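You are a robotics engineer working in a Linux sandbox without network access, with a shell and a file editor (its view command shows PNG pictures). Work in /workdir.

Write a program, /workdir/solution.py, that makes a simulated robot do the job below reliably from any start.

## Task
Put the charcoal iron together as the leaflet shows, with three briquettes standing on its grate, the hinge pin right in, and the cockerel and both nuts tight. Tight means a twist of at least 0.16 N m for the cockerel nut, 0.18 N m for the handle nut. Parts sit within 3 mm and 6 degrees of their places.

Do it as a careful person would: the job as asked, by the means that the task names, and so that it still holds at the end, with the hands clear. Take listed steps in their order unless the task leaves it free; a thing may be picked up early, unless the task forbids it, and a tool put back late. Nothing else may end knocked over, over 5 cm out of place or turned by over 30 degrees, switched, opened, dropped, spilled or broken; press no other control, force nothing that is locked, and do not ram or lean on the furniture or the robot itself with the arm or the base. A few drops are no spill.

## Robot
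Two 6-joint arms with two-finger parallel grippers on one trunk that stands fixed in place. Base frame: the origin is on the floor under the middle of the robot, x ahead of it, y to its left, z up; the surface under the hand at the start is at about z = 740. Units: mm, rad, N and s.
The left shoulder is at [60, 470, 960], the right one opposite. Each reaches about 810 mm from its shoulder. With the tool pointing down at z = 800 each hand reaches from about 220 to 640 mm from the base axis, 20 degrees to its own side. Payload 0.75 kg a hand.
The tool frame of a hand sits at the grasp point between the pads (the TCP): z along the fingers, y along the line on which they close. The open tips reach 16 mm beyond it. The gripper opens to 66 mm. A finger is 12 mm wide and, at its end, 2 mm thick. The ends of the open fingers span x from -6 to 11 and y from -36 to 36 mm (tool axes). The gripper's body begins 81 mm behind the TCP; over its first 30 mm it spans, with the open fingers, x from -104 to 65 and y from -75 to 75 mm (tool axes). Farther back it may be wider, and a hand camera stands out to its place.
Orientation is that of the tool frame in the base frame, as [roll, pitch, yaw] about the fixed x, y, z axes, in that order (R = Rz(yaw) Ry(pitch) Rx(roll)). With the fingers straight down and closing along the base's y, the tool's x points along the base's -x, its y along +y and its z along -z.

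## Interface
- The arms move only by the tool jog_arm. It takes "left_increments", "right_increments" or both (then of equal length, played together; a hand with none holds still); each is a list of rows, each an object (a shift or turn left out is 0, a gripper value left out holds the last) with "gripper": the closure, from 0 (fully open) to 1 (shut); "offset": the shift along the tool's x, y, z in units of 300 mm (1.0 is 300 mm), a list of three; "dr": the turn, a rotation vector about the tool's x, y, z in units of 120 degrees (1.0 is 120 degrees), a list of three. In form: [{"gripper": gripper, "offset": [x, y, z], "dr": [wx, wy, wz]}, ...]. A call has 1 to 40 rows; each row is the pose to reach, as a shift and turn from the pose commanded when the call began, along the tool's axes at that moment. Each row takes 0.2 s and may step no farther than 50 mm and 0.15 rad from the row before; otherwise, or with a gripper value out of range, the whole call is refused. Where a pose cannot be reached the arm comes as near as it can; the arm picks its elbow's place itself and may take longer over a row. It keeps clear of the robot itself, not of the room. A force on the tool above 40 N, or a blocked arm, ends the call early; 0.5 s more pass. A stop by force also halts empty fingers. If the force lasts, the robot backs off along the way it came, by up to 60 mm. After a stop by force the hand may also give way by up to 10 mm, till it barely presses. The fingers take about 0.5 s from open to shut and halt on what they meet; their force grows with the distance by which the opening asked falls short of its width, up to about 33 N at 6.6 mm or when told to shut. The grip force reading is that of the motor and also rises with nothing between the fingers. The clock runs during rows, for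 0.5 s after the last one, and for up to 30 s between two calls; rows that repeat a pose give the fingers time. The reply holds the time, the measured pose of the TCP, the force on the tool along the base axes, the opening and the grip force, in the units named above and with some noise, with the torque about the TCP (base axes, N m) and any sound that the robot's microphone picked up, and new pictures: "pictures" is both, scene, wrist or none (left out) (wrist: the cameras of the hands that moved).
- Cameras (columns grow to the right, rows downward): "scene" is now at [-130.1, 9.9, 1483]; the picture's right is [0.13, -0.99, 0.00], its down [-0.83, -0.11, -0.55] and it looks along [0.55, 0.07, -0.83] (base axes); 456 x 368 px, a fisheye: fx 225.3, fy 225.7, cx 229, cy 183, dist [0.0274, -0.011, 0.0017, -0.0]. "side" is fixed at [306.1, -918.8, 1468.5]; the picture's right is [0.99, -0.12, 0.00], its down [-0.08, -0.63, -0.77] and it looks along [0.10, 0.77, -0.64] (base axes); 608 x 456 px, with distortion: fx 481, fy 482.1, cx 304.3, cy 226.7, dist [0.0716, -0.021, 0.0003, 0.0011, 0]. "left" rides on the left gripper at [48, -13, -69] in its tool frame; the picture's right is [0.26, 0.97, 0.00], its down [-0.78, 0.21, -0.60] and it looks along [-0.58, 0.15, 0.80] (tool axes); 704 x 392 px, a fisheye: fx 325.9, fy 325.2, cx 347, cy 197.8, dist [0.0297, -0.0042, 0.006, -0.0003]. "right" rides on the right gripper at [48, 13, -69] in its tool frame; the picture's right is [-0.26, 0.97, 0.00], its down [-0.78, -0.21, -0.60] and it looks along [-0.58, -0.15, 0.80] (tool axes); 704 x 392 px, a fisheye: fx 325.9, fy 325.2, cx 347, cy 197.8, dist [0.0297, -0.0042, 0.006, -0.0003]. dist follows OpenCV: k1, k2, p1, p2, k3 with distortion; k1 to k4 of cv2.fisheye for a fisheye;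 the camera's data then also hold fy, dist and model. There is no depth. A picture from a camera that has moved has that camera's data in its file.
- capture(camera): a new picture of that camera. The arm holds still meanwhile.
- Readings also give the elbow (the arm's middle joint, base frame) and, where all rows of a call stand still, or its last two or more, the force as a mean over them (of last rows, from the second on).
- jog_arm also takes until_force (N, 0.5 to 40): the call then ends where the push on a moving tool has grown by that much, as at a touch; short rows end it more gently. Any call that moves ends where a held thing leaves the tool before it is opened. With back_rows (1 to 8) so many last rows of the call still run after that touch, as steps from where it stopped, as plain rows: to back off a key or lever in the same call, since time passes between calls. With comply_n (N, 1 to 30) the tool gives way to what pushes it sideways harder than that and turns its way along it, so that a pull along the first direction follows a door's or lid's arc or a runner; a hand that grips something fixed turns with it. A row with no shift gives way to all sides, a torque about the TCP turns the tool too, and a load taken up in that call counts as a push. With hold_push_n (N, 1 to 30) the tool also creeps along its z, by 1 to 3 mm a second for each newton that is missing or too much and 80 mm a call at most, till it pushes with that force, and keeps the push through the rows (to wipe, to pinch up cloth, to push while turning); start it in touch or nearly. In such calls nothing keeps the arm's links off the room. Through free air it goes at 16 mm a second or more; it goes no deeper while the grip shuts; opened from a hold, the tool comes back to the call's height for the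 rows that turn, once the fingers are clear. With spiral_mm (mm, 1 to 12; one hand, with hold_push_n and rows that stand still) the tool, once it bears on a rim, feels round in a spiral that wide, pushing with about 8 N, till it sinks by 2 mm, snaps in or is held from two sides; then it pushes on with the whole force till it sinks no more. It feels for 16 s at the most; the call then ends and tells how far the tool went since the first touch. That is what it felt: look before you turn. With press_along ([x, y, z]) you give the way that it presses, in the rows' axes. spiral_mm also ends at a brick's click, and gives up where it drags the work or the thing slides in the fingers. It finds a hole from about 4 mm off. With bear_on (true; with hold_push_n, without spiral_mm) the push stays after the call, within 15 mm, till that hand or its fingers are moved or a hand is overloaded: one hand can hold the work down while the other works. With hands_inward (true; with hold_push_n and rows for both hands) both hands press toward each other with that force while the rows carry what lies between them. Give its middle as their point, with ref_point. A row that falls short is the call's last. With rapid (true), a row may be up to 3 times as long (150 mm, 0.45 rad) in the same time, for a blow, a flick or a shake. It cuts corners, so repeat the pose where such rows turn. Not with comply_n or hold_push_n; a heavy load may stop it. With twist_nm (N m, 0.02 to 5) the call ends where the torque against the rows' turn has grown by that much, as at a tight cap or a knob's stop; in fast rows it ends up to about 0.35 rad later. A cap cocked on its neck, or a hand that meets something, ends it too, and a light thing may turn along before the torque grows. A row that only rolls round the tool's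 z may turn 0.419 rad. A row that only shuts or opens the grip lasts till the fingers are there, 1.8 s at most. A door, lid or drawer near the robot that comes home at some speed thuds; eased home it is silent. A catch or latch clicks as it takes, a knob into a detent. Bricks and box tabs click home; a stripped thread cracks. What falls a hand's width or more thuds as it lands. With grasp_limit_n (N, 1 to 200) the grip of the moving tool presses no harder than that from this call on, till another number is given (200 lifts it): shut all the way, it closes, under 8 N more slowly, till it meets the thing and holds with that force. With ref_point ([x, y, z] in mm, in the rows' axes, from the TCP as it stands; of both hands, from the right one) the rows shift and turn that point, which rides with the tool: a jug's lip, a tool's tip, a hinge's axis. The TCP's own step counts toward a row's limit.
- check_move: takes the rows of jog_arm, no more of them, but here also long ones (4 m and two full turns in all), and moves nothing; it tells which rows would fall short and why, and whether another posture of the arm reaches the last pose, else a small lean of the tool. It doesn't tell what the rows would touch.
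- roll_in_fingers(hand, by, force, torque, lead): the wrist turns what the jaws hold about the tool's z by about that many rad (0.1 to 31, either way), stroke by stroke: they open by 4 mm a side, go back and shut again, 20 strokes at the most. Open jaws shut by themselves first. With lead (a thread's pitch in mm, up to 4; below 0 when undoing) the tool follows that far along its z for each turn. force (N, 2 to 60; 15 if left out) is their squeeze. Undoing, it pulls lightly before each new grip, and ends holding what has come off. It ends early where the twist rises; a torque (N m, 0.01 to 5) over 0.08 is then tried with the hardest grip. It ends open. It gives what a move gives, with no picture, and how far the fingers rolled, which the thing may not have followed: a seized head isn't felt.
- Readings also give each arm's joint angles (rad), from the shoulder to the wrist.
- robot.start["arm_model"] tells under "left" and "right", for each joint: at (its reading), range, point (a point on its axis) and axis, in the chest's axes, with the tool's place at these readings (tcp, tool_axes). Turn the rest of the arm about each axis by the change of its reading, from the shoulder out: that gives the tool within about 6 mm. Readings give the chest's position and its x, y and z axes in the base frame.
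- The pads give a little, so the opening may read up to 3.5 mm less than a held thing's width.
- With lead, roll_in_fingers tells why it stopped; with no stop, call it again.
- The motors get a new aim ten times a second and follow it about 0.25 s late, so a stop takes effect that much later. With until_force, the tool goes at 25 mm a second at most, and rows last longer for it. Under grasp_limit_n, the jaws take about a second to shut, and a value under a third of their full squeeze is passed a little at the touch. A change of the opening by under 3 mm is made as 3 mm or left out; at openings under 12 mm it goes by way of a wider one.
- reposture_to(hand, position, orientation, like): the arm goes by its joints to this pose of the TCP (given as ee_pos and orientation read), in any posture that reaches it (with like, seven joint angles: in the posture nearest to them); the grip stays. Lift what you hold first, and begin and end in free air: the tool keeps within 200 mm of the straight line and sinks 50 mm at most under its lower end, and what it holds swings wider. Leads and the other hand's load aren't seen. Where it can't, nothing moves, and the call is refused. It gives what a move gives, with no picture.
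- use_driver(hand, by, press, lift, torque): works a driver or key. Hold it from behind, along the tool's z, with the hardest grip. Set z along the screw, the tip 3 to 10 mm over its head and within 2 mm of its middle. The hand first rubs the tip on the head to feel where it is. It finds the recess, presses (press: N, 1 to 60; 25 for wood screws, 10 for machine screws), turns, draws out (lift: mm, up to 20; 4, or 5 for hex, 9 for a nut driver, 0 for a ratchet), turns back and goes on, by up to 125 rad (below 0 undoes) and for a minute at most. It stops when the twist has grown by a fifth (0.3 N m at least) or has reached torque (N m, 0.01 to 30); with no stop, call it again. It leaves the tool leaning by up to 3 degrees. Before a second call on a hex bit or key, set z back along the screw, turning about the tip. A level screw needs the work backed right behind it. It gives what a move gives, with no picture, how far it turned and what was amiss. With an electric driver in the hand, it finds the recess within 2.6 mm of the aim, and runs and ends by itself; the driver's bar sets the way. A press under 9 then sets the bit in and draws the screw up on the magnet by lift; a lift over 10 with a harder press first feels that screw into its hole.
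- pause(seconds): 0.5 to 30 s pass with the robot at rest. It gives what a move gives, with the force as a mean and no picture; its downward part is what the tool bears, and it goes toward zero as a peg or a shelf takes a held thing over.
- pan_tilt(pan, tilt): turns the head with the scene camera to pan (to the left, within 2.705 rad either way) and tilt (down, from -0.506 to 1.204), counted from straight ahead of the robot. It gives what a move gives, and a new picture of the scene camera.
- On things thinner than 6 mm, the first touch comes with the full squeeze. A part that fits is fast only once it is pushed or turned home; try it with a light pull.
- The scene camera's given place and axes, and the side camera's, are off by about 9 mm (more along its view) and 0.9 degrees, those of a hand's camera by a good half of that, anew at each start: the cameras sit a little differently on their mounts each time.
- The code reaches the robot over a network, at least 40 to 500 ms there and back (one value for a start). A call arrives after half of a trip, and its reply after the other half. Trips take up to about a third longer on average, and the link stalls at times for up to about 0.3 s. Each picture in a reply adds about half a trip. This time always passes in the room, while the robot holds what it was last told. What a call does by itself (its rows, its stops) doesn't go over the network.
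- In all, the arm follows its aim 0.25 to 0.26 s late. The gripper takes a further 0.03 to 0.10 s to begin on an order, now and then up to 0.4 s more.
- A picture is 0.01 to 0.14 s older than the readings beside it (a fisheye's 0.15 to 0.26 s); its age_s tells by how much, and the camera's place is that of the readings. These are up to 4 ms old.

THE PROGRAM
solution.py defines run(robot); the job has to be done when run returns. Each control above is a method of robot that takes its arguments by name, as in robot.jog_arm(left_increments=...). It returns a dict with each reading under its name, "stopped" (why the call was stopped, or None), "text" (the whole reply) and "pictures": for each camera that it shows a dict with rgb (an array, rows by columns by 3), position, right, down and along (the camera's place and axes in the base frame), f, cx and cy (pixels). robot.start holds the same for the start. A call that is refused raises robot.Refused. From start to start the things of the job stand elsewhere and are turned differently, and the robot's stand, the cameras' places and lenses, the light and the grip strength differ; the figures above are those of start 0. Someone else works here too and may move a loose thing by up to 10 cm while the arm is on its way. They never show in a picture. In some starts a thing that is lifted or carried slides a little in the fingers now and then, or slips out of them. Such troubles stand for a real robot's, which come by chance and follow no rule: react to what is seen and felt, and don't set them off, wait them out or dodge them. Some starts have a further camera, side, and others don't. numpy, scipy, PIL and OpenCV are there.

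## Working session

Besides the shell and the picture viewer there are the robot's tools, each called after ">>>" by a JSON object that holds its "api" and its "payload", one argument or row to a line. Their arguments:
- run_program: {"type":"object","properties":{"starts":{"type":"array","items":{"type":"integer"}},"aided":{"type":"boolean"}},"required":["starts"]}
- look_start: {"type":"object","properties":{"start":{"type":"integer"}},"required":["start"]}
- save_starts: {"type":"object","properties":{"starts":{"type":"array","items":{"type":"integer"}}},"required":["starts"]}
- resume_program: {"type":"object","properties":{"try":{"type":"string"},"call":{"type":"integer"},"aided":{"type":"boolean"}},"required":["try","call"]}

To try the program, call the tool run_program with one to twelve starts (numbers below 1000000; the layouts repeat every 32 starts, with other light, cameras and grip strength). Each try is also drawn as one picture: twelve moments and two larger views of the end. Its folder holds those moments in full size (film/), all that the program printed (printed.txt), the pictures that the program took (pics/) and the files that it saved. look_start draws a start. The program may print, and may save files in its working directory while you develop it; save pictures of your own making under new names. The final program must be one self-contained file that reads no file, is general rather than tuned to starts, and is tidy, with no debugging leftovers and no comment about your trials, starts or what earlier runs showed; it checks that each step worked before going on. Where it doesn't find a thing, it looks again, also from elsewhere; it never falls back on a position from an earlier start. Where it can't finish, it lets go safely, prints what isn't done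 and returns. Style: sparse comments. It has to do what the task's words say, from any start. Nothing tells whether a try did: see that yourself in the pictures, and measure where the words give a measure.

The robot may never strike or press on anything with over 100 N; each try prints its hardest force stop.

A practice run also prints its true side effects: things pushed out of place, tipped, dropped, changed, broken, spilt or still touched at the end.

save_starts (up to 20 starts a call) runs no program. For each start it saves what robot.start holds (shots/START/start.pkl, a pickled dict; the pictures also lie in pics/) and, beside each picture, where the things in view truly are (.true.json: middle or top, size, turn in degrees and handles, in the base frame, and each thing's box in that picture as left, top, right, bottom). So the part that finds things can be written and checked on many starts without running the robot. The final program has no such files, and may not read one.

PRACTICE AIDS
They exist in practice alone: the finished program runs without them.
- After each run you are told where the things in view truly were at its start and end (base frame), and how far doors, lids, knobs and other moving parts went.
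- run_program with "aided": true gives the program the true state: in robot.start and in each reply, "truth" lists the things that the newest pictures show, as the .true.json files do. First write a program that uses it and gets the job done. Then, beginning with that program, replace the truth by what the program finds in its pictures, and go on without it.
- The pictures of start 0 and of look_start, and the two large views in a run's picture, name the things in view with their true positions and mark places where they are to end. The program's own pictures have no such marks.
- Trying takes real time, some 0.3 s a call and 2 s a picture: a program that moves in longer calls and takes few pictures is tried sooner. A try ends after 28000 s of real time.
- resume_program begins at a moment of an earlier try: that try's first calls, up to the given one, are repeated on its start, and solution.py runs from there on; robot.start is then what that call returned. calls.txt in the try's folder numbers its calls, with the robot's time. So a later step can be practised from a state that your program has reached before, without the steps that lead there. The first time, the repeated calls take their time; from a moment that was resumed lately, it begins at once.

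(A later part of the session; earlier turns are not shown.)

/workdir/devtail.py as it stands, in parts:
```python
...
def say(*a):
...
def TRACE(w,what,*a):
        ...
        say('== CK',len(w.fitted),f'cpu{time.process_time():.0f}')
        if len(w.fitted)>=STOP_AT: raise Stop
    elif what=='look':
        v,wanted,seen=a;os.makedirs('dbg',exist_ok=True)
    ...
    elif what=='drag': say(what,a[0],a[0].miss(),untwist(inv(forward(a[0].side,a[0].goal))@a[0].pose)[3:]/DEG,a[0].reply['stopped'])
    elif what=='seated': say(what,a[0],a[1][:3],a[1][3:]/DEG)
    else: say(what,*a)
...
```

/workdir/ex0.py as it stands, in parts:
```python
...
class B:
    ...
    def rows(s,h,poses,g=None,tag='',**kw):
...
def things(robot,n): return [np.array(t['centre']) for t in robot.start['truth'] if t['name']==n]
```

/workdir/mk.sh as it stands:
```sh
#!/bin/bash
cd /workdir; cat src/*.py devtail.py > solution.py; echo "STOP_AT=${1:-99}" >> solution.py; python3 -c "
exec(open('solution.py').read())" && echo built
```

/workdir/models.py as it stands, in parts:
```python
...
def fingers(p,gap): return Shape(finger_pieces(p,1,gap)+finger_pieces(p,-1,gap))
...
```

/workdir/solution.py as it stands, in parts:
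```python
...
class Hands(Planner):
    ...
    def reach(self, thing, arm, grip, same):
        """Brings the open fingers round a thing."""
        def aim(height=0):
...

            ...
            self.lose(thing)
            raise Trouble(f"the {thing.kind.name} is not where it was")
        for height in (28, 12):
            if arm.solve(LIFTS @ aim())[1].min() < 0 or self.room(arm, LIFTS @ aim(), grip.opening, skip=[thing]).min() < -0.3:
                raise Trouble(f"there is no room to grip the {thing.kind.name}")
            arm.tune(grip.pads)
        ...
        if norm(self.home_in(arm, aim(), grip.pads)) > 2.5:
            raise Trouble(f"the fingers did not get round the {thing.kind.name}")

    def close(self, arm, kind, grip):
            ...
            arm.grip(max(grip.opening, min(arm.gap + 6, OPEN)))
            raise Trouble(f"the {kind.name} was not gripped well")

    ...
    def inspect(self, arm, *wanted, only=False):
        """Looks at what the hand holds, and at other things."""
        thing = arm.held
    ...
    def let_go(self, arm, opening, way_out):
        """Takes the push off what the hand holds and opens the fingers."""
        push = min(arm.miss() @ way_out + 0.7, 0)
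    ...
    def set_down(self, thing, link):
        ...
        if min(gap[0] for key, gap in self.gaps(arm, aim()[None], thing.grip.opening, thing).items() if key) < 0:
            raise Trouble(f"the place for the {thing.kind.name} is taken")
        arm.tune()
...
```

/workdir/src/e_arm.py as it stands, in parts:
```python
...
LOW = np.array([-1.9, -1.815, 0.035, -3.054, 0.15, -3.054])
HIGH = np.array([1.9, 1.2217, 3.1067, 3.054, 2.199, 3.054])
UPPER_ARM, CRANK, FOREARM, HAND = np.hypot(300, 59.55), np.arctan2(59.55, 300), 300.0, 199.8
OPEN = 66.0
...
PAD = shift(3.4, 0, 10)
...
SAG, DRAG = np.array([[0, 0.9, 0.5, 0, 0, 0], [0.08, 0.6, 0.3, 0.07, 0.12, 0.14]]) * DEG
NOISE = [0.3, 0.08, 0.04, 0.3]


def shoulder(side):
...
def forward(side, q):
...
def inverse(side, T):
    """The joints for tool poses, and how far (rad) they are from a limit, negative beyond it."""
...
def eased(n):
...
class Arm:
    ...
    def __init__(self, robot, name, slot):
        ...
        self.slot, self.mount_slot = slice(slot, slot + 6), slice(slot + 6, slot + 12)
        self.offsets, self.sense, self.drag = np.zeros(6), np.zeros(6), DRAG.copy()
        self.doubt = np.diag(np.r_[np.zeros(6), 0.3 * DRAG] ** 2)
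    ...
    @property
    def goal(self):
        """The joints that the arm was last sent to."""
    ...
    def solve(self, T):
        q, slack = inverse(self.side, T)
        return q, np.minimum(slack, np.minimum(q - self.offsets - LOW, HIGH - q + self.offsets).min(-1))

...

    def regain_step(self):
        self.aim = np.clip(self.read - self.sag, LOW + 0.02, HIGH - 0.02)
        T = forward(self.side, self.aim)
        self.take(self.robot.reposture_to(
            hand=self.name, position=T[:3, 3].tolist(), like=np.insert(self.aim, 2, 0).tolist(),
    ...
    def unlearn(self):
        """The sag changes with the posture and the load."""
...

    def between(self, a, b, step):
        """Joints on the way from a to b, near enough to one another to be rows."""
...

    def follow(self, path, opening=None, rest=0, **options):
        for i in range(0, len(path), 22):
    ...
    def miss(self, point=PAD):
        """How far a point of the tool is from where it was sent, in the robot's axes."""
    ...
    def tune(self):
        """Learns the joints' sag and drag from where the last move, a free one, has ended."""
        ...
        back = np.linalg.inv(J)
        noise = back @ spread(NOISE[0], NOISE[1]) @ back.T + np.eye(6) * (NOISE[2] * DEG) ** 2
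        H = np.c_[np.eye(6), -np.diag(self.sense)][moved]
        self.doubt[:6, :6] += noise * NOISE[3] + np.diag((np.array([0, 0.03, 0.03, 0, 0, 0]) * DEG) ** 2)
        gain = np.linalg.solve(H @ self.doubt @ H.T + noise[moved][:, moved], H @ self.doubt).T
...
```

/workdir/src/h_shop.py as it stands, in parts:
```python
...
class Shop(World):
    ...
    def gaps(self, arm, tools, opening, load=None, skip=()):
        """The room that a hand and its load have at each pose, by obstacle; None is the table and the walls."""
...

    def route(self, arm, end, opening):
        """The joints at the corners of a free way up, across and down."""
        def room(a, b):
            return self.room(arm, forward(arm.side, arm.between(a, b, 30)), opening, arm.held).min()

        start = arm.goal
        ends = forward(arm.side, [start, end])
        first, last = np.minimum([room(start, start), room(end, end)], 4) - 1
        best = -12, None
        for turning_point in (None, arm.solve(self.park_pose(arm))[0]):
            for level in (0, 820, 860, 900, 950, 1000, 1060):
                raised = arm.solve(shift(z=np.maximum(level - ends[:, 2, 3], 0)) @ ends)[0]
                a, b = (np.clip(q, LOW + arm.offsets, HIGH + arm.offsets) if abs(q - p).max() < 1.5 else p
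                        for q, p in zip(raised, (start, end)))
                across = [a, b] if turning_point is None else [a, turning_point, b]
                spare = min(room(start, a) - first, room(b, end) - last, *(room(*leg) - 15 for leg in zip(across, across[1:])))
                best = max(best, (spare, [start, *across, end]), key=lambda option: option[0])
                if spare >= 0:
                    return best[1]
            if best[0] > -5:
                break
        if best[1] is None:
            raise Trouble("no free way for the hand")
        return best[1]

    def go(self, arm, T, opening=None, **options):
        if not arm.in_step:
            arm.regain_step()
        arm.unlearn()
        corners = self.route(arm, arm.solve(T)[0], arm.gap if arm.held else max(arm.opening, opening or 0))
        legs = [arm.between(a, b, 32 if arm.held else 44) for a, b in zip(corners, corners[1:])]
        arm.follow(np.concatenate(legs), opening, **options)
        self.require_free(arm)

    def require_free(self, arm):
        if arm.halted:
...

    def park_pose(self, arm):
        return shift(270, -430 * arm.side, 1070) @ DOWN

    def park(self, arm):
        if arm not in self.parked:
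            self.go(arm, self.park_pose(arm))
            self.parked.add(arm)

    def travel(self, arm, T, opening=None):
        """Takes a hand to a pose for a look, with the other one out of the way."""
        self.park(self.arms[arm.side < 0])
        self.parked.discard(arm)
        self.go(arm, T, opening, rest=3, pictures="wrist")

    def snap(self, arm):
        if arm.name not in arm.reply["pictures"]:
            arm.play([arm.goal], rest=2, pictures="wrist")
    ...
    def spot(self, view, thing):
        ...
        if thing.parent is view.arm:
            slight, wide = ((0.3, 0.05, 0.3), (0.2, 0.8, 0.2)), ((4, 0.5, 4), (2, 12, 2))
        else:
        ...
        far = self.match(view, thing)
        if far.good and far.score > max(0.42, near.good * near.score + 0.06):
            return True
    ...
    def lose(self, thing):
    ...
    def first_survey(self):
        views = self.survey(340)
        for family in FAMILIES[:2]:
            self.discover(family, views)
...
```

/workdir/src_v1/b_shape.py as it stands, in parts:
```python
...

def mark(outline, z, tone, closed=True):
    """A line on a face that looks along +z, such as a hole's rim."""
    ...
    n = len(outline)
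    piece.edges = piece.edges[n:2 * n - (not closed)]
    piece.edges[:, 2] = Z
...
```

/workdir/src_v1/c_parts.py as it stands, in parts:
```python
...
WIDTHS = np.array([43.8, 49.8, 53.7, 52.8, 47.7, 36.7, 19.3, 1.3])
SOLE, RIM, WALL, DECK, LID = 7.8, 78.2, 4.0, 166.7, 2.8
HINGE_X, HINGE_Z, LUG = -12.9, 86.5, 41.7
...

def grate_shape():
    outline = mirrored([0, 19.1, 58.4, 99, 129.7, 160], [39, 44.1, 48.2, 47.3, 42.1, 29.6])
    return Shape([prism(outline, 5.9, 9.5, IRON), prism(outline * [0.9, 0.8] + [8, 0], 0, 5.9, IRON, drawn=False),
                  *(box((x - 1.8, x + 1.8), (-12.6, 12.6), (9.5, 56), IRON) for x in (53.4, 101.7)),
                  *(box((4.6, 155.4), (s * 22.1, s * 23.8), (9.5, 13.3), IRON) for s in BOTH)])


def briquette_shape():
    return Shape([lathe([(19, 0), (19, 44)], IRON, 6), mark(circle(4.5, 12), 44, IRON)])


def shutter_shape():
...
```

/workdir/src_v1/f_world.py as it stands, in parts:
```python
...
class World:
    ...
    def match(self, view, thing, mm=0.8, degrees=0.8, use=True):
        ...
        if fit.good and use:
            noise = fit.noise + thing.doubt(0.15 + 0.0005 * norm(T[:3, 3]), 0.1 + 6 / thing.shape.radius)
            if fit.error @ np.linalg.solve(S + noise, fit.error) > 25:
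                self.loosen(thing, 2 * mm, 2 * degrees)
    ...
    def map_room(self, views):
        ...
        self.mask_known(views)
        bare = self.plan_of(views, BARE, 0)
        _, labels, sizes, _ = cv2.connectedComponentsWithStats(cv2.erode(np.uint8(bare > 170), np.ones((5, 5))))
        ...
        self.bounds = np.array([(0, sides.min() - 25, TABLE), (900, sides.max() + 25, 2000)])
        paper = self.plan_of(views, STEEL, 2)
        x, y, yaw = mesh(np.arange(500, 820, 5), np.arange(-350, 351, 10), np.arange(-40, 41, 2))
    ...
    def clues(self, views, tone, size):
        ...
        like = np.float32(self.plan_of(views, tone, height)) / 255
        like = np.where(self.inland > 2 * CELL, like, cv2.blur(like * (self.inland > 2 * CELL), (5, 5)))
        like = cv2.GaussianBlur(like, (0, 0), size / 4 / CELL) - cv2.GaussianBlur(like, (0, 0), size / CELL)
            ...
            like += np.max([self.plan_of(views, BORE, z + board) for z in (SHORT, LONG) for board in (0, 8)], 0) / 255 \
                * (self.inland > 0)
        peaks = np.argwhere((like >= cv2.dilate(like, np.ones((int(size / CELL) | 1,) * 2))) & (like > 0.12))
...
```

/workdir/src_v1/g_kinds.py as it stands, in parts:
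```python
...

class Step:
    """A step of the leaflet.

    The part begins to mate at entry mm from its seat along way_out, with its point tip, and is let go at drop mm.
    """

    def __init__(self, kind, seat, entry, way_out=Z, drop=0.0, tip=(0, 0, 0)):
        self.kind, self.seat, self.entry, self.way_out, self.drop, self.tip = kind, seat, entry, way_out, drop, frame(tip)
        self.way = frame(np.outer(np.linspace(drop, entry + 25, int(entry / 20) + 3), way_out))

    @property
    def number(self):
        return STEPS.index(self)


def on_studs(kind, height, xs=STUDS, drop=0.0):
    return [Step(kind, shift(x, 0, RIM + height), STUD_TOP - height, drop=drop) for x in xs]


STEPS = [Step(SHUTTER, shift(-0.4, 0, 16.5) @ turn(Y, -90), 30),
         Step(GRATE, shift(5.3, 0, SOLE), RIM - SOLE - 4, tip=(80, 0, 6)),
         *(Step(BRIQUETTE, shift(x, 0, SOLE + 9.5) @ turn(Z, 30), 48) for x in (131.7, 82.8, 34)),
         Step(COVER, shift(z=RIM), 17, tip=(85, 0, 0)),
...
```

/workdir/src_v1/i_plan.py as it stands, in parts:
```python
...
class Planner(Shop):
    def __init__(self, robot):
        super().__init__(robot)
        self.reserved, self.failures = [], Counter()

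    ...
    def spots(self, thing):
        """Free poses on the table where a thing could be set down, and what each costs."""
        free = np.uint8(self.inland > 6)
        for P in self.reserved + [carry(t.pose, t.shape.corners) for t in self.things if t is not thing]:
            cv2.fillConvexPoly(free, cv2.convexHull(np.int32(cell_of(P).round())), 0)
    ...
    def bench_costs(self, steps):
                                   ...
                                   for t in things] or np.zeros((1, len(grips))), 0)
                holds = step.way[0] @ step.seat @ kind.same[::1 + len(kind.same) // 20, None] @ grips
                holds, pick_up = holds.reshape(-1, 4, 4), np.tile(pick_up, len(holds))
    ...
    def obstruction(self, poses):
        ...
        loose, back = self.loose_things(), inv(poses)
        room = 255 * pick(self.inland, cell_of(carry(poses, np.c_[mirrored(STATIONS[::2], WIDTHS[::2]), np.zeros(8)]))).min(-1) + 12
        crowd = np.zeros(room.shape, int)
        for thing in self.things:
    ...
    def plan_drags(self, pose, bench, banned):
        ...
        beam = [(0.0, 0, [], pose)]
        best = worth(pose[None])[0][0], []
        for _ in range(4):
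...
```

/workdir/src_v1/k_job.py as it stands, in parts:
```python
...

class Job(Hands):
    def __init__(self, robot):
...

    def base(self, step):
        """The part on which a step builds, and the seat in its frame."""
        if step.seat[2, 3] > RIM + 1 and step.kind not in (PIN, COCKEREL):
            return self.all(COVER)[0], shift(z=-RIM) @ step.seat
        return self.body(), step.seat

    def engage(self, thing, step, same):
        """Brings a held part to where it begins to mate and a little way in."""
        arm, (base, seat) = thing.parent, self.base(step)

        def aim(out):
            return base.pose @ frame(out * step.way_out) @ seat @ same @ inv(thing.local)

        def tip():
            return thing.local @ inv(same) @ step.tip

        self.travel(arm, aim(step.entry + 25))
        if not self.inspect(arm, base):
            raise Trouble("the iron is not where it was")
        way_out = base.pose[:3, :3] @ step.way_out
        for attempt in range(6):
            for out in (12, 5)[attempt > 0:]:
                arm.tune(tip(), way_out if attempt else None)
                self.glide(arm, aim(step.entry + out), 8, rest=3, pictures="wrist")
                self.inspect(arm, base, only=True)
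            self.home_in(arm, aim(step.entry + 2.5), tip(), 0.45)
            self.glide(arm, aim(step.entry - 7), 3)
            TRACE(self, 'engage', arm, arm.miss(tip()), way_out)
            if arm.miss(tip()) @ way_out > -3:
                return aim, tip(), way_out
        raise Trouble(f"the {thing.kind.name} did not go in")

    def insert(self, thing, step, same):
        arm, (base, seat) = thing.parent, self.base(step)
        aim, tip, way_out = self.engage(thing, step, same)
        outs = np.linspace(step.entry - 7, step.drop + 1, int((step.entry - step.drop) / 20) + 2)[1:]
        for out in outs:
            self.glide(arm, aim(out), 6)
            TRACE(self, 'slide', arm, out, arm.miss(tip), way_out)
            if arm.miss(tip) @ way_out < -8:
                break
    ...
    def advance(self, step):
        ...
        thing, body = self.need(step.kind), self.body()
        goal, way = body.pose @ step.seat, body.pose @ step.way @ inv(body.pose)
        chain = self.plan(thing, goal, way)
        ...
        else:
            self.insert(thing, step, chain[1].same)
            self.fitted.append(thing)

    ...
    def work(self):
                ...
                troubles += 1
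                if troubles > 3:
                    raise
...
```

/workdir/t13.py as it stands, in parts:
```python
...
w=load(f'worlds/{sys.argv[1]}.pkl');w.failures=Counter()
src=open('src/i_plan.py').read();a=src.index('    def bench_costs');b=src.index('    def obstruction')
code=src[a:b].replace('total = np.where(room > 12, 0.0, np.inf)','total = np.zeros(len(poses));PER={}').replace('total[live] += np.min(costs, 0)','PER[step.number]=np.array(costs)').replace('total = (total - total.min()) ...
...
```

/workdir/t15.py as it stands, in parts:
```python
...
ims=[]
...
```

View /workdir/v/a.png

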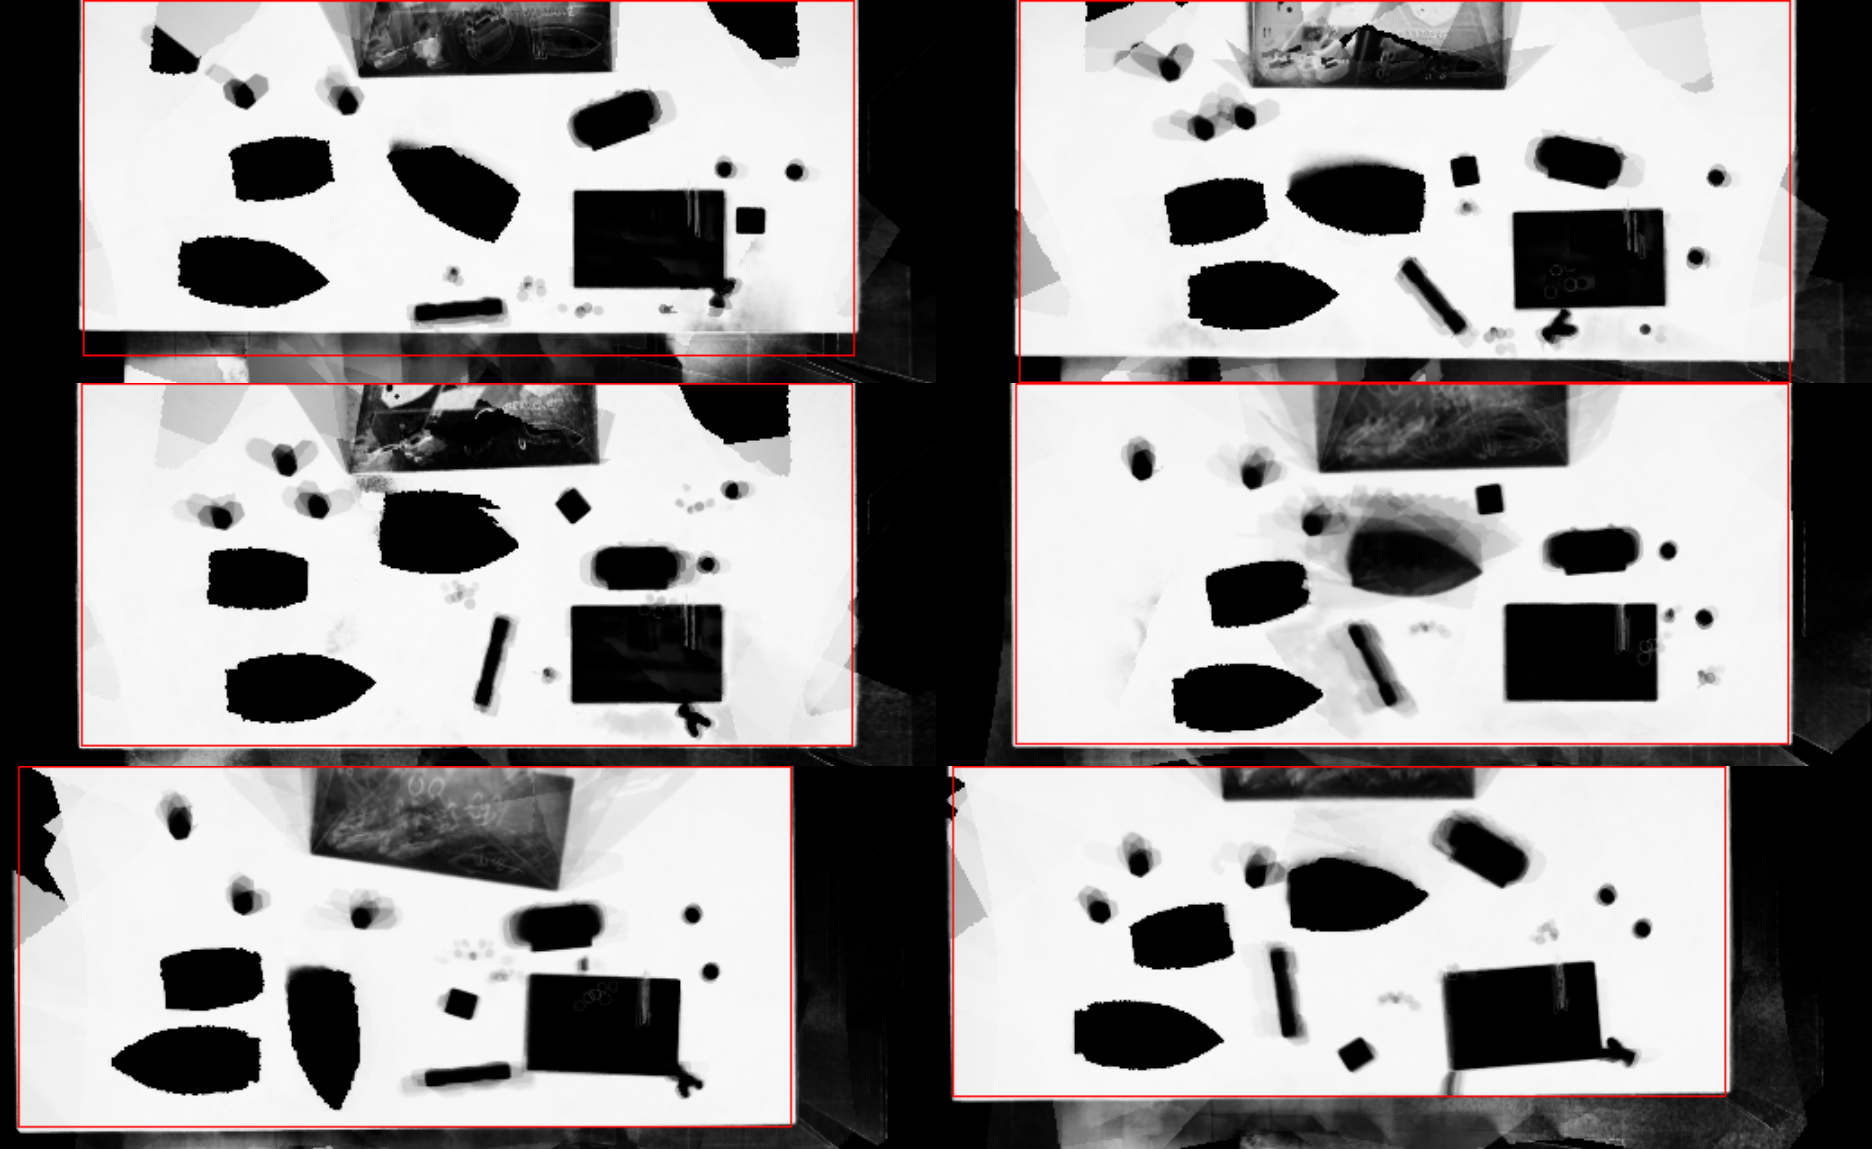

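```bash
cd /workdir
python3 - <<'E'
import re
def sub(f,a,b,n=1):
    s=open(f).read();assert a in s,(f,a);open(f,'w').write(s.replace(a,b,n))
c='src/c_parts.py'
sub(c,"SOLE, RIM, WALL, DECK, LID = 7.8, 78.2, 4.0, 166.7, 2.8","SOLE, FLOOR, RIM, WALL, DECK, LID = 7.8, 11.8, 78.2, 4.0, 166.7, 2.8\nBAYS = np.array([29.7, 77.6, 125.4])")
s=open(c).read();a=s.index('def grate_shape');b=s.index('def briquette_shape')
s=s[:a]+'''def grate_shape():
    outline = mirrored([0.7, 19.1, 58.4, 99, 129.7, 160], [39, 44.1, 48.2, 47.3, 42.1, 29.6])
    slots = np.add.outer(BAYS, [-11.9, 0, 11.9]).ravel()
    return Shape([prism(outline, 5.9, 9.5, IRON), prism(outline * [0.9, 0.8] + [8, 0], 0, 5.9, IRON, drawn=False),
                  *(box((x - 1.8, x + 1.8), (-12.6, 12.6), (9.5, top), IRON)
                    for x, top in ((5.2, 15.3), (53.4, 56), (101.7, 56), (149.9, 15.3))),
                  *(box((3.5, 151.5), (s * 22.1, s * 23.8), (9.5, 13.3), IRON) for s in BOTH),
                  *(mark(mirrored([x - 2.6, x + 2.6], [19.3, 19.3]), 9.5, IRON) for x in slots)])


'''+s[b:]
s=s.replace("def mark(outline, z, tone, closed=True):","def mark(outline, z, tone):").replace("piece.edges[n:2 * n - (not closed)]","piece.edges[n:2 * n]")
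open(c,'w').write(s)

f='src/f_world.py'
s=open(f).read();a=s.index('        bare = self.plan_of(views, BARE, 0)');b=s.index('        paper = self.plan_of')
s=s[:a]+'''        bare, middle, options = self.plan_of(views, BARE, 0), shift(450), []
        for yaw in np.arange(-8, 8.1, 0.5):
            T = middle @ turn(Z, yaw) @ inv(middle)
            turned = np.pad(pick(bare, cell_of(carry(T, GRID))), ((1, 1), (0, 0)))
            along, across = np.gradient(turned[130:390, :60].mean(0)), np.gradient(turned[:, 40:170].mean(1))[1:-1]
            edges = GRID[0, along.argmax(), 0], GRID[across.argmax(), 0, 1], GRID[across.argmin(), 0, 1]
            options.append((2 * along.max() + np.ptp(across), edges, T))
        _, (front, right, left), T = max(options, key=lambda option: option[0])
        x, y, _ = carry(inv(T), GRID).transpose(2, 0, 1)
        self.inland = np.uint8(np.clip(np.min([x - front, y - right, left - y], 0), 0, 255))
        self.bounds = np.array([(0, right - 20, TABLE), (900, left + 20, 2000)])
        if left > shoulder(-1)[1] + 160:
            self.arms[0].low = LOW
'''+s[b:]
s=s.replace("like = np.where(self.inland > 2 * CELL, like, cv2.blur(like * (self.inland > 2 * CELL), (5, 5)))","like = np.where(self.inland > 9, like, cv2.blur(like * (self.inland > 9), (5, 5)))")
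s=s.replace("* (self.inland > 0)","* (self.inland > 3)")
s=s.replace('''            noise = fit.noise + thing.doubt(0.15 + 0.0005 * norm(T[:3, 3]), 0.1 + 6 / thing.shape.radius)
''','''            sight = thing.shape.centre - inv(T)[:3, 3]
            noise = fit.noise + thing.doubt(0.15 + 0.0005 * norm(sight), 0.1 + 6 / thing.shape.radius)
            noise[:3, :3] += np.outer(sight, sight) * (0.001 + 0.14 / thing.shape.radius) ** 2
''')
open(f,'w').write(s)

e='src/e_arm.py'
sub(e,"UPPER_ARM, CRANK,","# With these limits the left elbow stays under the shelf on the wall\nSTOOPED = np.array([-1.9, 0.04, 0.035, -3.054, 0.15, -3.054])\nPARKED = np.array([0.1, 0.14, 1.35, 0, 1.95, 0])\nUPPER_ARM, CRANK,")
sub(e,"        self.offsets, self.sense, self.drag =","        self.low = LOW if name == \"right\" else STOOPED\n        self.offsets, self.sense, self.drag =")
sub(e,"np.minimum(q - self.offsets - LOW,","np.minimum(q - self.offsets - self.low,")
s=open(e).read();a=s.index('    def between');b=s.index('    def follow')
s=s[:a]+'''    def between(self, a, b, step, straight=False):
        """Joints on the way from a to b, near enough to one another to be rows."""
        T = forward(self.side, a + np.outer(np.linspace(0, 1, 11), b - a))
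        moves = untwist(inv(T[:-1]) @ T[1:])
        t = eased(int(14 * max(norm(moves[:, :3], axis=1).max() / step, norm(moves[:, 3:], axis=1).max() / 0.12)) + 1)
        if straight and abs(b - a).max() < 1:
            return inverse(self.side, blend(T[0], T[-1], t))[0]
        return a + np.outer(t, b - a)

'''+s[b:]
s=s.replace("NOISE = [0.3, 0.08, 0.04, 0.3]\n","")
s=s.replace("spread(NOISE[0], NOISE[1]) @ back.T + np.eye(6) * (NOISE[2] * DEG) ** 2","spread(0.3, 0.08) @ back.T + np.eye(6) * (0.04 * DEG) ** 2").replace("noise * NOISE[3]","0.3 * noise")
open(e,'w').write(s)

h='src/h_shop.py'
s=open(h).read();a=s.index('    def route');b=s.index('    def require_free')
s=s[:a]+'''    def route(self, arm, end, opening):
        """The joints along a free way up, across and down."""
        def room(path):
            return self.room(arm, forward(arm.side, path), opening, arm.held).min()

        start, step = arm.goal, 32 if arm.held else 44
        ends = forward(arm.side, [start, end])
        first, last = np.minimum([room([start]), room([end])], 4) - 1
        best = -12, None
        for detour in ([], [PARKED]):
            for level in (0, 820, 860, 900, 950, 1000, 1060):
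                raised = arm.solve(shift(z=np.maximum(level - ends[:, 2, 3], 0)) @ ends)[0]
                a, b = (np.clip(q, arm.low + arm.offsets, HIGH + arm.offsets) if abs(q - p).max() < 1.5 else p
                        for q, p in zip(raised, (start, end)))
                corners = [a, *detour, b]
                up, down = arm.between(start, a, step, True), arm.between(b, end, step, True)
                across = np.concatenate([[a], *(arm.between(*leg, step) for leg in zip(corners, corners[1:]))])
                spare = min(room(up) - first, room(down) - last, room(across) - 15)
                best = max(best, (spare, [*up, *across[1:], *down]), key=lambda option: option[0])
                if spare >= 0:
                    return best[1]
            if best[0] > -5:
                break
        if best[1] is None:
            raise Trouble("no free way for the hand")
        return best[1]

    def go(self, arm, T, opening=None, **options):
        arm.regain_step()
        arm.unlearn()
        arm.follow(self.route(arm, arm.solve(T)[0], arm.gap if arm.held else max(arm.opening, opening or 0)), opening, **options)
        self.require_free(arm)

'''+s[b:]
a=s.index('    def park_pose');b=s.index('    def travel')
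s=s[:a]+'''    def park(self, arm):
        if arm not in self.parked:
            self.go(arm, forward(arm.side, PARKED))
            self.parked.add(arm)

    def stoop(self, arm):
        """An upper arm that leans back comes forward turned away from the wall and its shelf."""
        if arm.read[1] < min(arm.low[1] - 0.1, 0):
            arm.regain_step()
            corners = [arm.goal, np.r_[1.05, arm.goal[1:]], np.r_[1.05, PARKED[1:]]]
            arm.follow(np.concatenate([arm.between(*leg, 35) for leg in zip(corners, corners[1:])]))

'''+s[b:]
s=s.replace("        views = self.survey(340)\n","        self.park(self.arms[1])\n        self.stoop(self.arms[0])\n        views = self.survey(340)\n")
s=s.replace("slight, wide = ((0.3, 0.05, 0.3), (0.2, 0.8, 0.2)),","slight, wide = ((0.15, 0.05, 0.15), (0.1, 0.4, 0.1)),")
s=s.replace("near.good * near.score + 0.06","near.good * near.score + 0.09")
open(h,'w').write(s)
sub(e,"    def regain_step(self):\n","    def regain_step(self):\n        if self.in_step:\n            return\n")

g='src/g_kinds.py'
s=open(g).read();a=s.index('class Step');b=s.index('def on_studs')
s=s[:a]+'''class Step:
    """A step of the leaflet.

    The part begins to mate at entry mm from its seat along way_out, with its point tip, and is let go at drop mm.
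    Each row of swerve is such a distance, a shift along the iron and a tilt across it.
    """

    def __init__(self, kind, seat, entry, way_out=Z, drop=0.0, tip=(0, 0, 0), swerve=((0, 0, 0),)):
        self.kind, self.seat, self.entry, self.way_out, self.drop, self.tip = kind, seat, entry, way_out, drop, frame(tip)
        self.swerve = np.transpose(swerve)
        self.way = np.array([self.pose(out) for out in np.linspace(drop, entry + 25, int(entry / 20) + 3)])

    @property
    def number(self):
        return STEPS.index(self)

    def pose(self, out):
        ahead, tilt = (np.interp(out, self.swerve[0], row) for row in self.swerve[1:])
        return frame(out * self.way_out + ahead * X) @ self.seat @ turn(Y, tilt)


'''+s[b:]
s=s.replace('''Step(SHUTTER, shift(-0.4, 0, 16.5) @ turn(Y, -90), 30),
         Step(GRATE, shift(5.3, 0, SOLE), RIM - SOLE - 4, tip=(80, 0, 6)),
         *(Step(BRIQUETTE, shift(x, 0, SOLE + 9.5) @ turn(Z, 30), 48) for x in (131.7, 82.8, 34)),''','''Step(SHUTTER, shift(-0.4, 0, 16.5) @ turn(Y, -90), 30,
              swerve=[(5, 0, 0), (15, 1, 0), (25, 2.2, -3), (33, 2.2, -3), (42, -3, -3), (55, -9, -3)]),
         Step(GRATE, shift(5, 0, FLOOR), RIM - FLOOR - 5.9, tip=(80, 0, 6)),
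         *(Step(BRIQUETTE, shift(5 + x, 0, FLOOR + 9.5) @ turn(Z, 30), 48) for x in BAYS[::-1]),''')
open(g,'w').write(s)
p='src/i_plan.py'
sub(p,"holds = step.way[0] @ step.seat @ kind.same","holds = step.way[0] @ kind.same")
sub(p,".min(-1) + 12\n",".min(-1) + 2\n")
sub(p,"best = worth(pose[None])[0][0], []","best = worth(pose[None])[0][0] - 0.8, []")
E
cat > src/j_hands.py <<'E'


# Taking parts and putting them down

class Hands(Planner):
    def glide(self, arm, T, step=12, **options):
        arm.regain_step()
        arm.glide(T, step, **options)
        self.require_free(arm)

    def rise(self, arm, height):
        arm.regain_step()
        self.glide(arm, shift(z=height) @ forward(arm.side, arm.goal), 11, rest=3, pictures="wrist")

    def reach(self, thing, arm, grip, same):
        """Brings the open fingers round a thing."""
        def aim(height=0):
            return shift(z=height) @ thing.pose @ same @ grip.T

        first = FIRST_LOOK[0] @ aim() @ FIRST_LOOK[1]
        self.failures[arm, grip] += 0.7
        self.travel(arm, first, OPEN if self.room(arm, first[None], OPEN)[0] > 5 else grip.opening)
        if not self.look(arm, thing):
            self.lose(thing)
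            raise Trouble(f"the {thing.kind.name} is not where it was")
        for height in (28, 12):
            if arm.solve(LIFTS @ aim())[1].min() < 0 or self.room(arm, LIFTS @ aim(), grip.opening, skip=[thing]).min() < -0.3:
                raise Trouble(f"there is no room to grip the {thing.kind.name}")
            arm.tune()
            self.glide(arm, aim(height), 20, opening=grip.opening, rest=3, pictures="wrist")
            self.look(arm, thing, only=True)
        for height in (4, 0):
            arm.tune()
            self.glide(arm, aim(height), 5)
        TRACE(self, 'reached', arm, arm.miss(grip.pads))
        if norm(arm.miss(grip.pads)) > 3.5:
            self.rise(arm, 30)
            raise Trouble(f"the fingers did not get round the {thing.kind.name}")

    def close(self, arm, kind, grip):
        arm.grip(0, grasp_limit_n=kind.squeeze)
        TRACE(self, 'close', arm, grip)
        if not -4.5 < arm.gap - grip.width < 3:
            arm.grip(max(grip.opening, min(arm.gap + 6, OPEN)))
            self.rise(arm, 30)
            raise Trouble(f"the {kind.name} was not gripped well")

    def grasp(self, thing, arm, grip, same):
        self.reach(thing, arm, grip, same)
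        self.close(arm, thing.kind, grip)
        pads = same @ grip.T @ grip.pads
        off = untwist(inv(arm.pose @ grip.pads) @ thing.pose @ pads) * [1, 0, 1, 0, 1, 0]
        self.put(thing, arm, grip.pads @ twist(off) @ inv(pads), (0.7, 0.3, 0.7), (1, 2, 1))
        arm.held, thing.grip, arm.width = thing, grip, arm.gap

    def take(self, thing, link):
        self.grasp(thing, link.arm, link.grip, link.same)
        self.rise(link.arm, 55)
        self.inspect(link.arm)
        self.failures[link.arm, link.grip] -= 0.7

    def inspect(self, arm, *wanted, only=False):
        """Looks at what the hand holds, and at other things."""
        if arm.gap < min(arm.width - 3, 3):
            raise Trouble(f"the {arm.held.kind.name} slipped out")
        return self.look(arm, *wanted, only=only)

    def bear(self, arm, aim, point, way_out):
        """Moves on in small steps till the load bears on something, and tells how far short of the aim that is."""
        short = np.inf
        for depth in (1, 3.5, 6, 8.5, 11):
            self.glide(arm, frame(-depth * way_out) @ aim, 4)
            before, short = short, (arm.pose @ point - aim @ point)[:3, 3] @ way_out
            if before - short < 1 and short + depth > 1.8:
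                break
        TRACE(self, 'bear', arm, short, arm.miss(point))
        return short

    def let_go(self, arm, opening, way_out):
        """Takes the push off what the hand holds and opens the fingers."""
        push = min(arm.miss() @ way_out + 1, 0)
        self.glide(arm, frame(-push * way_out) @ forward(arm.side, arm.goal), 4, rest=1)
        arm.grip(opening)
        arm.held = None

    def set_down(self, thing, link):
        arm = thing.parent

        def aim(height=0):
            return shift(z=height) @ link.pose @ inv(thing.local)

        self.travel(arm, aim(40))
        self.inspect(arm)
        if min(gap[0] for key, gap in self.gaps(arm, aim()[None], thing.grip.opening, thing).items() if key) < 0:
            raise Trouble(f"the place for the {thing.kind.name} is taken")
        for height in (14, 5):
            arm.tune()
            self.glide(arm, aim(height))
        if abs(self.bear(arm, aim(), PAD, Z)) > 7:
            self.shunned.append(carry(link.pose, thing.shape.corners))
            self.rise(arm, 50)
            raise Trouble(f"the {thing.kind.name} did not come down on the table")
        rest = frame((arm.pose @ thing.local - link.pose)[:3, 3] * [1, 1, 0]) @ link.pose
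        self.let_go(arm, thing.grip.opening, Z)
        self.put(thing, None, rest, (2, 2, 0.4), (0.3, 0.3, 3))
        self.rise(arm, 50)
        if not self.look(arm, thing):
            self.lose(thing)

    def drag(self, body, move):
        arm, grip = move.arm, move.grip
        path = inv(body.pose) @ move.path
        self.reach(body, arm, grip, np.eye(4))
        self.close(arm, BODY, grip)
        hold = inv(body.pose) @ forward(arm.side, arm.goal)
        tools = np.concatenate([[body.pose], body.pose @ path]) @ hold
        tools = np.concatenate([blend(a, b, [0.5, 1]) for a, b in zip(tools, tools[1:])])
        arm.follow(arm.solve(tools)[0], rest=2)
        for _ in range(2):
            TRACE(self, 'drag', arm)
            lag = (tools[-1] - arm.pose)[:3, 3] * [1, 1, 0]
            if not arm.halted and 5 < norm(lag) and norm(arm.miss() + lag) < 75:
                arm.glide(frame(lag) @ forward(arm.side, arm.goal), 7)
        T = arm.pose @ inv(hold)
        point = carry(hold, grip.pads[:3, 3]) * [1, 1, 0]
        T = shift(*carry(T, point)[:2], TABLE) @ turn(Z, heading(T[:, 0])) @ frame(-point)
        self.put(body, None, T, (3, 3, 0.4), (0.2, 0.2, 0.5))
        A = adjoint(frame(point))
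        self.P[body.slot, body.slot] += A @ spread(0, (0, 0, 7)) @ A.T
        arm.glide(T @ hold, 7)
        arm.grip(grip.opening + 6)
        self.rise(arm, 60)
        seen = self.look(arm, body)
        self.travel(arm, self.outlook(arm, body.centre * [1, 1, 0] + TABLE * Z, 260, []), OPEN)
        if not self.look(arm, body) and not seen:
            self.lose(body)
        TRACE(self, 'dragged', body, move, T)
        self.failures[arm, grip] -= 0.7
E
python3 - <<'E'
def sub(f,a,b,n=1):
    s=open(f).read();assert a in s,(f,a);open(f,'w').write(s.replace(a,b,n))
p='/workdir/src/i_plan.py'
sub(p,"self.reserved, self.failures = [], Counter()","self.reserved, self.shunned, self.failures = [], [], Counter()")
sub(p,"for P in self.reserved + [","for P in self.reserved + self.shunned + [")
sub(p,"free = np.uint8(self.inland > 6)","free = np.uint8(self.inland > 16)")
k='/workdir/src/k_job.py'
s=open(k).read();a=s.index('    def base(');b=s.index('    def goal(')
s=s[:a]+'''    def base(self, step):
        """The part on which a step builds, and the iron's frame as seen from it."""
        if step.seat[2, 3] > RIM + 1 and step.kind not in (PIN, COCKEREL):
            return self.all(COVER)[0], shift(z=-RIM)
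        return self.body(), np.eye(4)

    def approach(self, fit):
        """Brings a held part to where it is about to mate."""
        arm, entry = fit.arm, fit.step.entry
        self.travel(arm, fit.aim(entry + 25))
        if not self.inspect(arm, fit.base):
            raise Trouble("the iron is not where it was")
        for out in (13, 6.5):
            arm.tune()
            self.glide(arm, fit.aim(entry + out), 8, rest=3, pictures="wrist")
            self.inspect(arm, fit.base, only=True)
        arm.tune()
        self.glide(arm, fit.aim(entry + 2), 4)
        TRACE(self, 'approach', arm, arm.miss(fit.tip))

    def feel(self, fit, out, radius):
        """Circles under a light push, so that the part finds its way in."""
        a = np.linspace(0, 6 * np.pi, 22)[1:]
        r = radius * np.interp(a, np.pi * np.array([0, 4, 5.4, 6]), [0.25, 1, 1, 0])
        u = unit(np.cross(fit.way_out, fit.base.pose[:3, 0]))
        circles = np.outer(r * np.cos(a), u) + np.outer(r * np.sin(a), np.cross(u, fit.way_out))
        fit.arm.follow(fit.arm.solve(frame(circles) @ fit.aim(out))[0], rest=2)
        self.require_free(fit.arm)

    def slide(self, fit, start, end):
        """Pushes a held part along its way, and tells how far from its seat it has got."""
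        for out in np.linspace(start, end, int((start - end) / 10) + 2):
            self.glide(fit.arm, fit.aim(out), 4)
            TRACE(self, 'slide', fit.arm, out, fit.arm.miss(fit.tip), fit.out - out)
            for radius in (2, 3.5):
                if fit.out > out + 3:
                    self.feel(fit, max(out, fit.out - 5), radius)
                    TRACE(self, 'felt', fit.arm, out, fit.arm.miss(fit.tip), fit.out - out)
            if fit.out > out + 6 or (fit.out > out + 3 and out == start):
                break
        return fit.out

    def insert(self, fit):
        arm, step = fit.arm, fit.step
        self.approach(fit)
        out = self.slide(fit, step.entry - 5, step.drop or 4)
        if out < 8 and not step.drop:
            out = self.bear(arm, fit.aim(0), fit.tip, fit.way_out)
        if out > step.drop + 3.5:
            self.glide(arm, fit.aim(step.entry + 15), 8)
            raise Trouble(f"the {step.kind.name} stuck {out:.0f} mm from its seat")
        self.let_go(arm, fit.thing.grip.release, fit.way_out)
        self.leave(fit)

    def leave(self, fit):
        """Draws the open hand back and looks how far from its seat the part is."""
        arm, step, thing = fit.arm, fit.step, fit.thing

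        def suppose(out):
            self.put(thing, fit.base, frame(out * step.way_out) @ fit.origin @ step.seat @ fit.same, 1 + 2 * abs(fit.way_out), 1.5)
            seen = self.match(view, thing, use=False)
            return seen.good * seen.score * seen.count / (seen.count + 30) - 0.04 * (out > 0)

        self.put(thing, fit.base, fit.origin @ step.seat @ fit.same, 1, 1)
        self.rise(arm, 22 + step.entry * step.way_out[2])
        view = self.snap(arm)
        self.spot(view, fit.base)
        suppose(max(np.arange(0, step.entry + 5, 6), key=suppose))
        seen = self.match(view, thing)
        TRACE(self, 'look', view, [thing], seen)
        TRACE(self, 'seated', thing, np.r_[(thing.local @ inv(fit.same) - fit.origin @ step.seat)[:3, 3], untwist(inv(fit.origin @ step.seat @ fit.same) @ thing.local)[3:]], seen)

'''+s[b:]
s=s.replace("class Job(Hands):",'''class Fitting:
    """A part on its way to its seat on a base, turned by one of the turns that leave it the same."""

    def __init__(self, step, thing, same, base, origin):
        self.step, self.thing, self.same, self.base, self.origin = step, thing, same, base, origin
        self.arm = thing.parent

    def aim(self, out):
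        return self.base.pose @ self.origin @ self.step.pose(out) @ self.same @ inv(self.thing.local)

    @property
    def tip(self):
        return self.thing.local @ inv(self.same) @ self.step.tip

    @property
    def way_out(self):
        return self.base.pose[:3, :3] @ self.step.way_out

    @property
    def out(self):
        """How far the part is from its seat."""
        seat = self.base.pose @ self.origin @ self.step.seat
        return (self.thing.pose @ inv(self.same) @ self.step.tip - seat @ self.step.tip)[:3, 3] @ self.way_out


class Job(Hands):''')
s=s.replace("goal, way = body.pose @ step.seat, body.pose @ step.way @ inv(body.pose)","goal = body.pose @ step.seat\n        way = body.pose @ step.way @ inv(goal)")
s=s.replace("            self.insert(thing, step, chain[1].same)\n","            self.insert(Fitting(step, thing, chain[1].same, *self.base(step)))\n")
s=s.replace("if troubles > 3:","if troubles > 5:")
open(k,'w').write(s)
sub('/workdir/devtail.py',"say(what,a[0],a[1][:3],a[1][3:]/DEG)","say(what,a[0],a[1][:3],a[1][3:]/DEG,f'score{a[2].score:.2f} n{a[2].count:.0f} share{a[2].share:.2f}')")
sub('/workdir/devtail.py',"if len(w.fitted)>=STOP_AT: raise Stop","if len(w.fitted)>=STOP_AT: raise Stop\n        if STOP_HELD and len(w.fitted)>=STOP_AT-1 and any(a.held and a.held.grip.final for a in w.arms): raise Stop")
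E
sed -i 's/echo "STOP_AT=${1:-99}"/echo "STOP_AT,STOP_HELD=${1:-99},${2:-0}"/' mk.sh; ./mk.sh 8 1; export OMP_NUM_THREADS=1; python3 t15.py 013_start12 013_start1 013_start2 012_start4 012_start8 012_start27
```

```text
built
013_start12 288.0 14
013_start1 243.0 14
013_start2 234.0 14
012_start4 234.0 14
012_start8 237.0 14
012_start27 291.0 14
```

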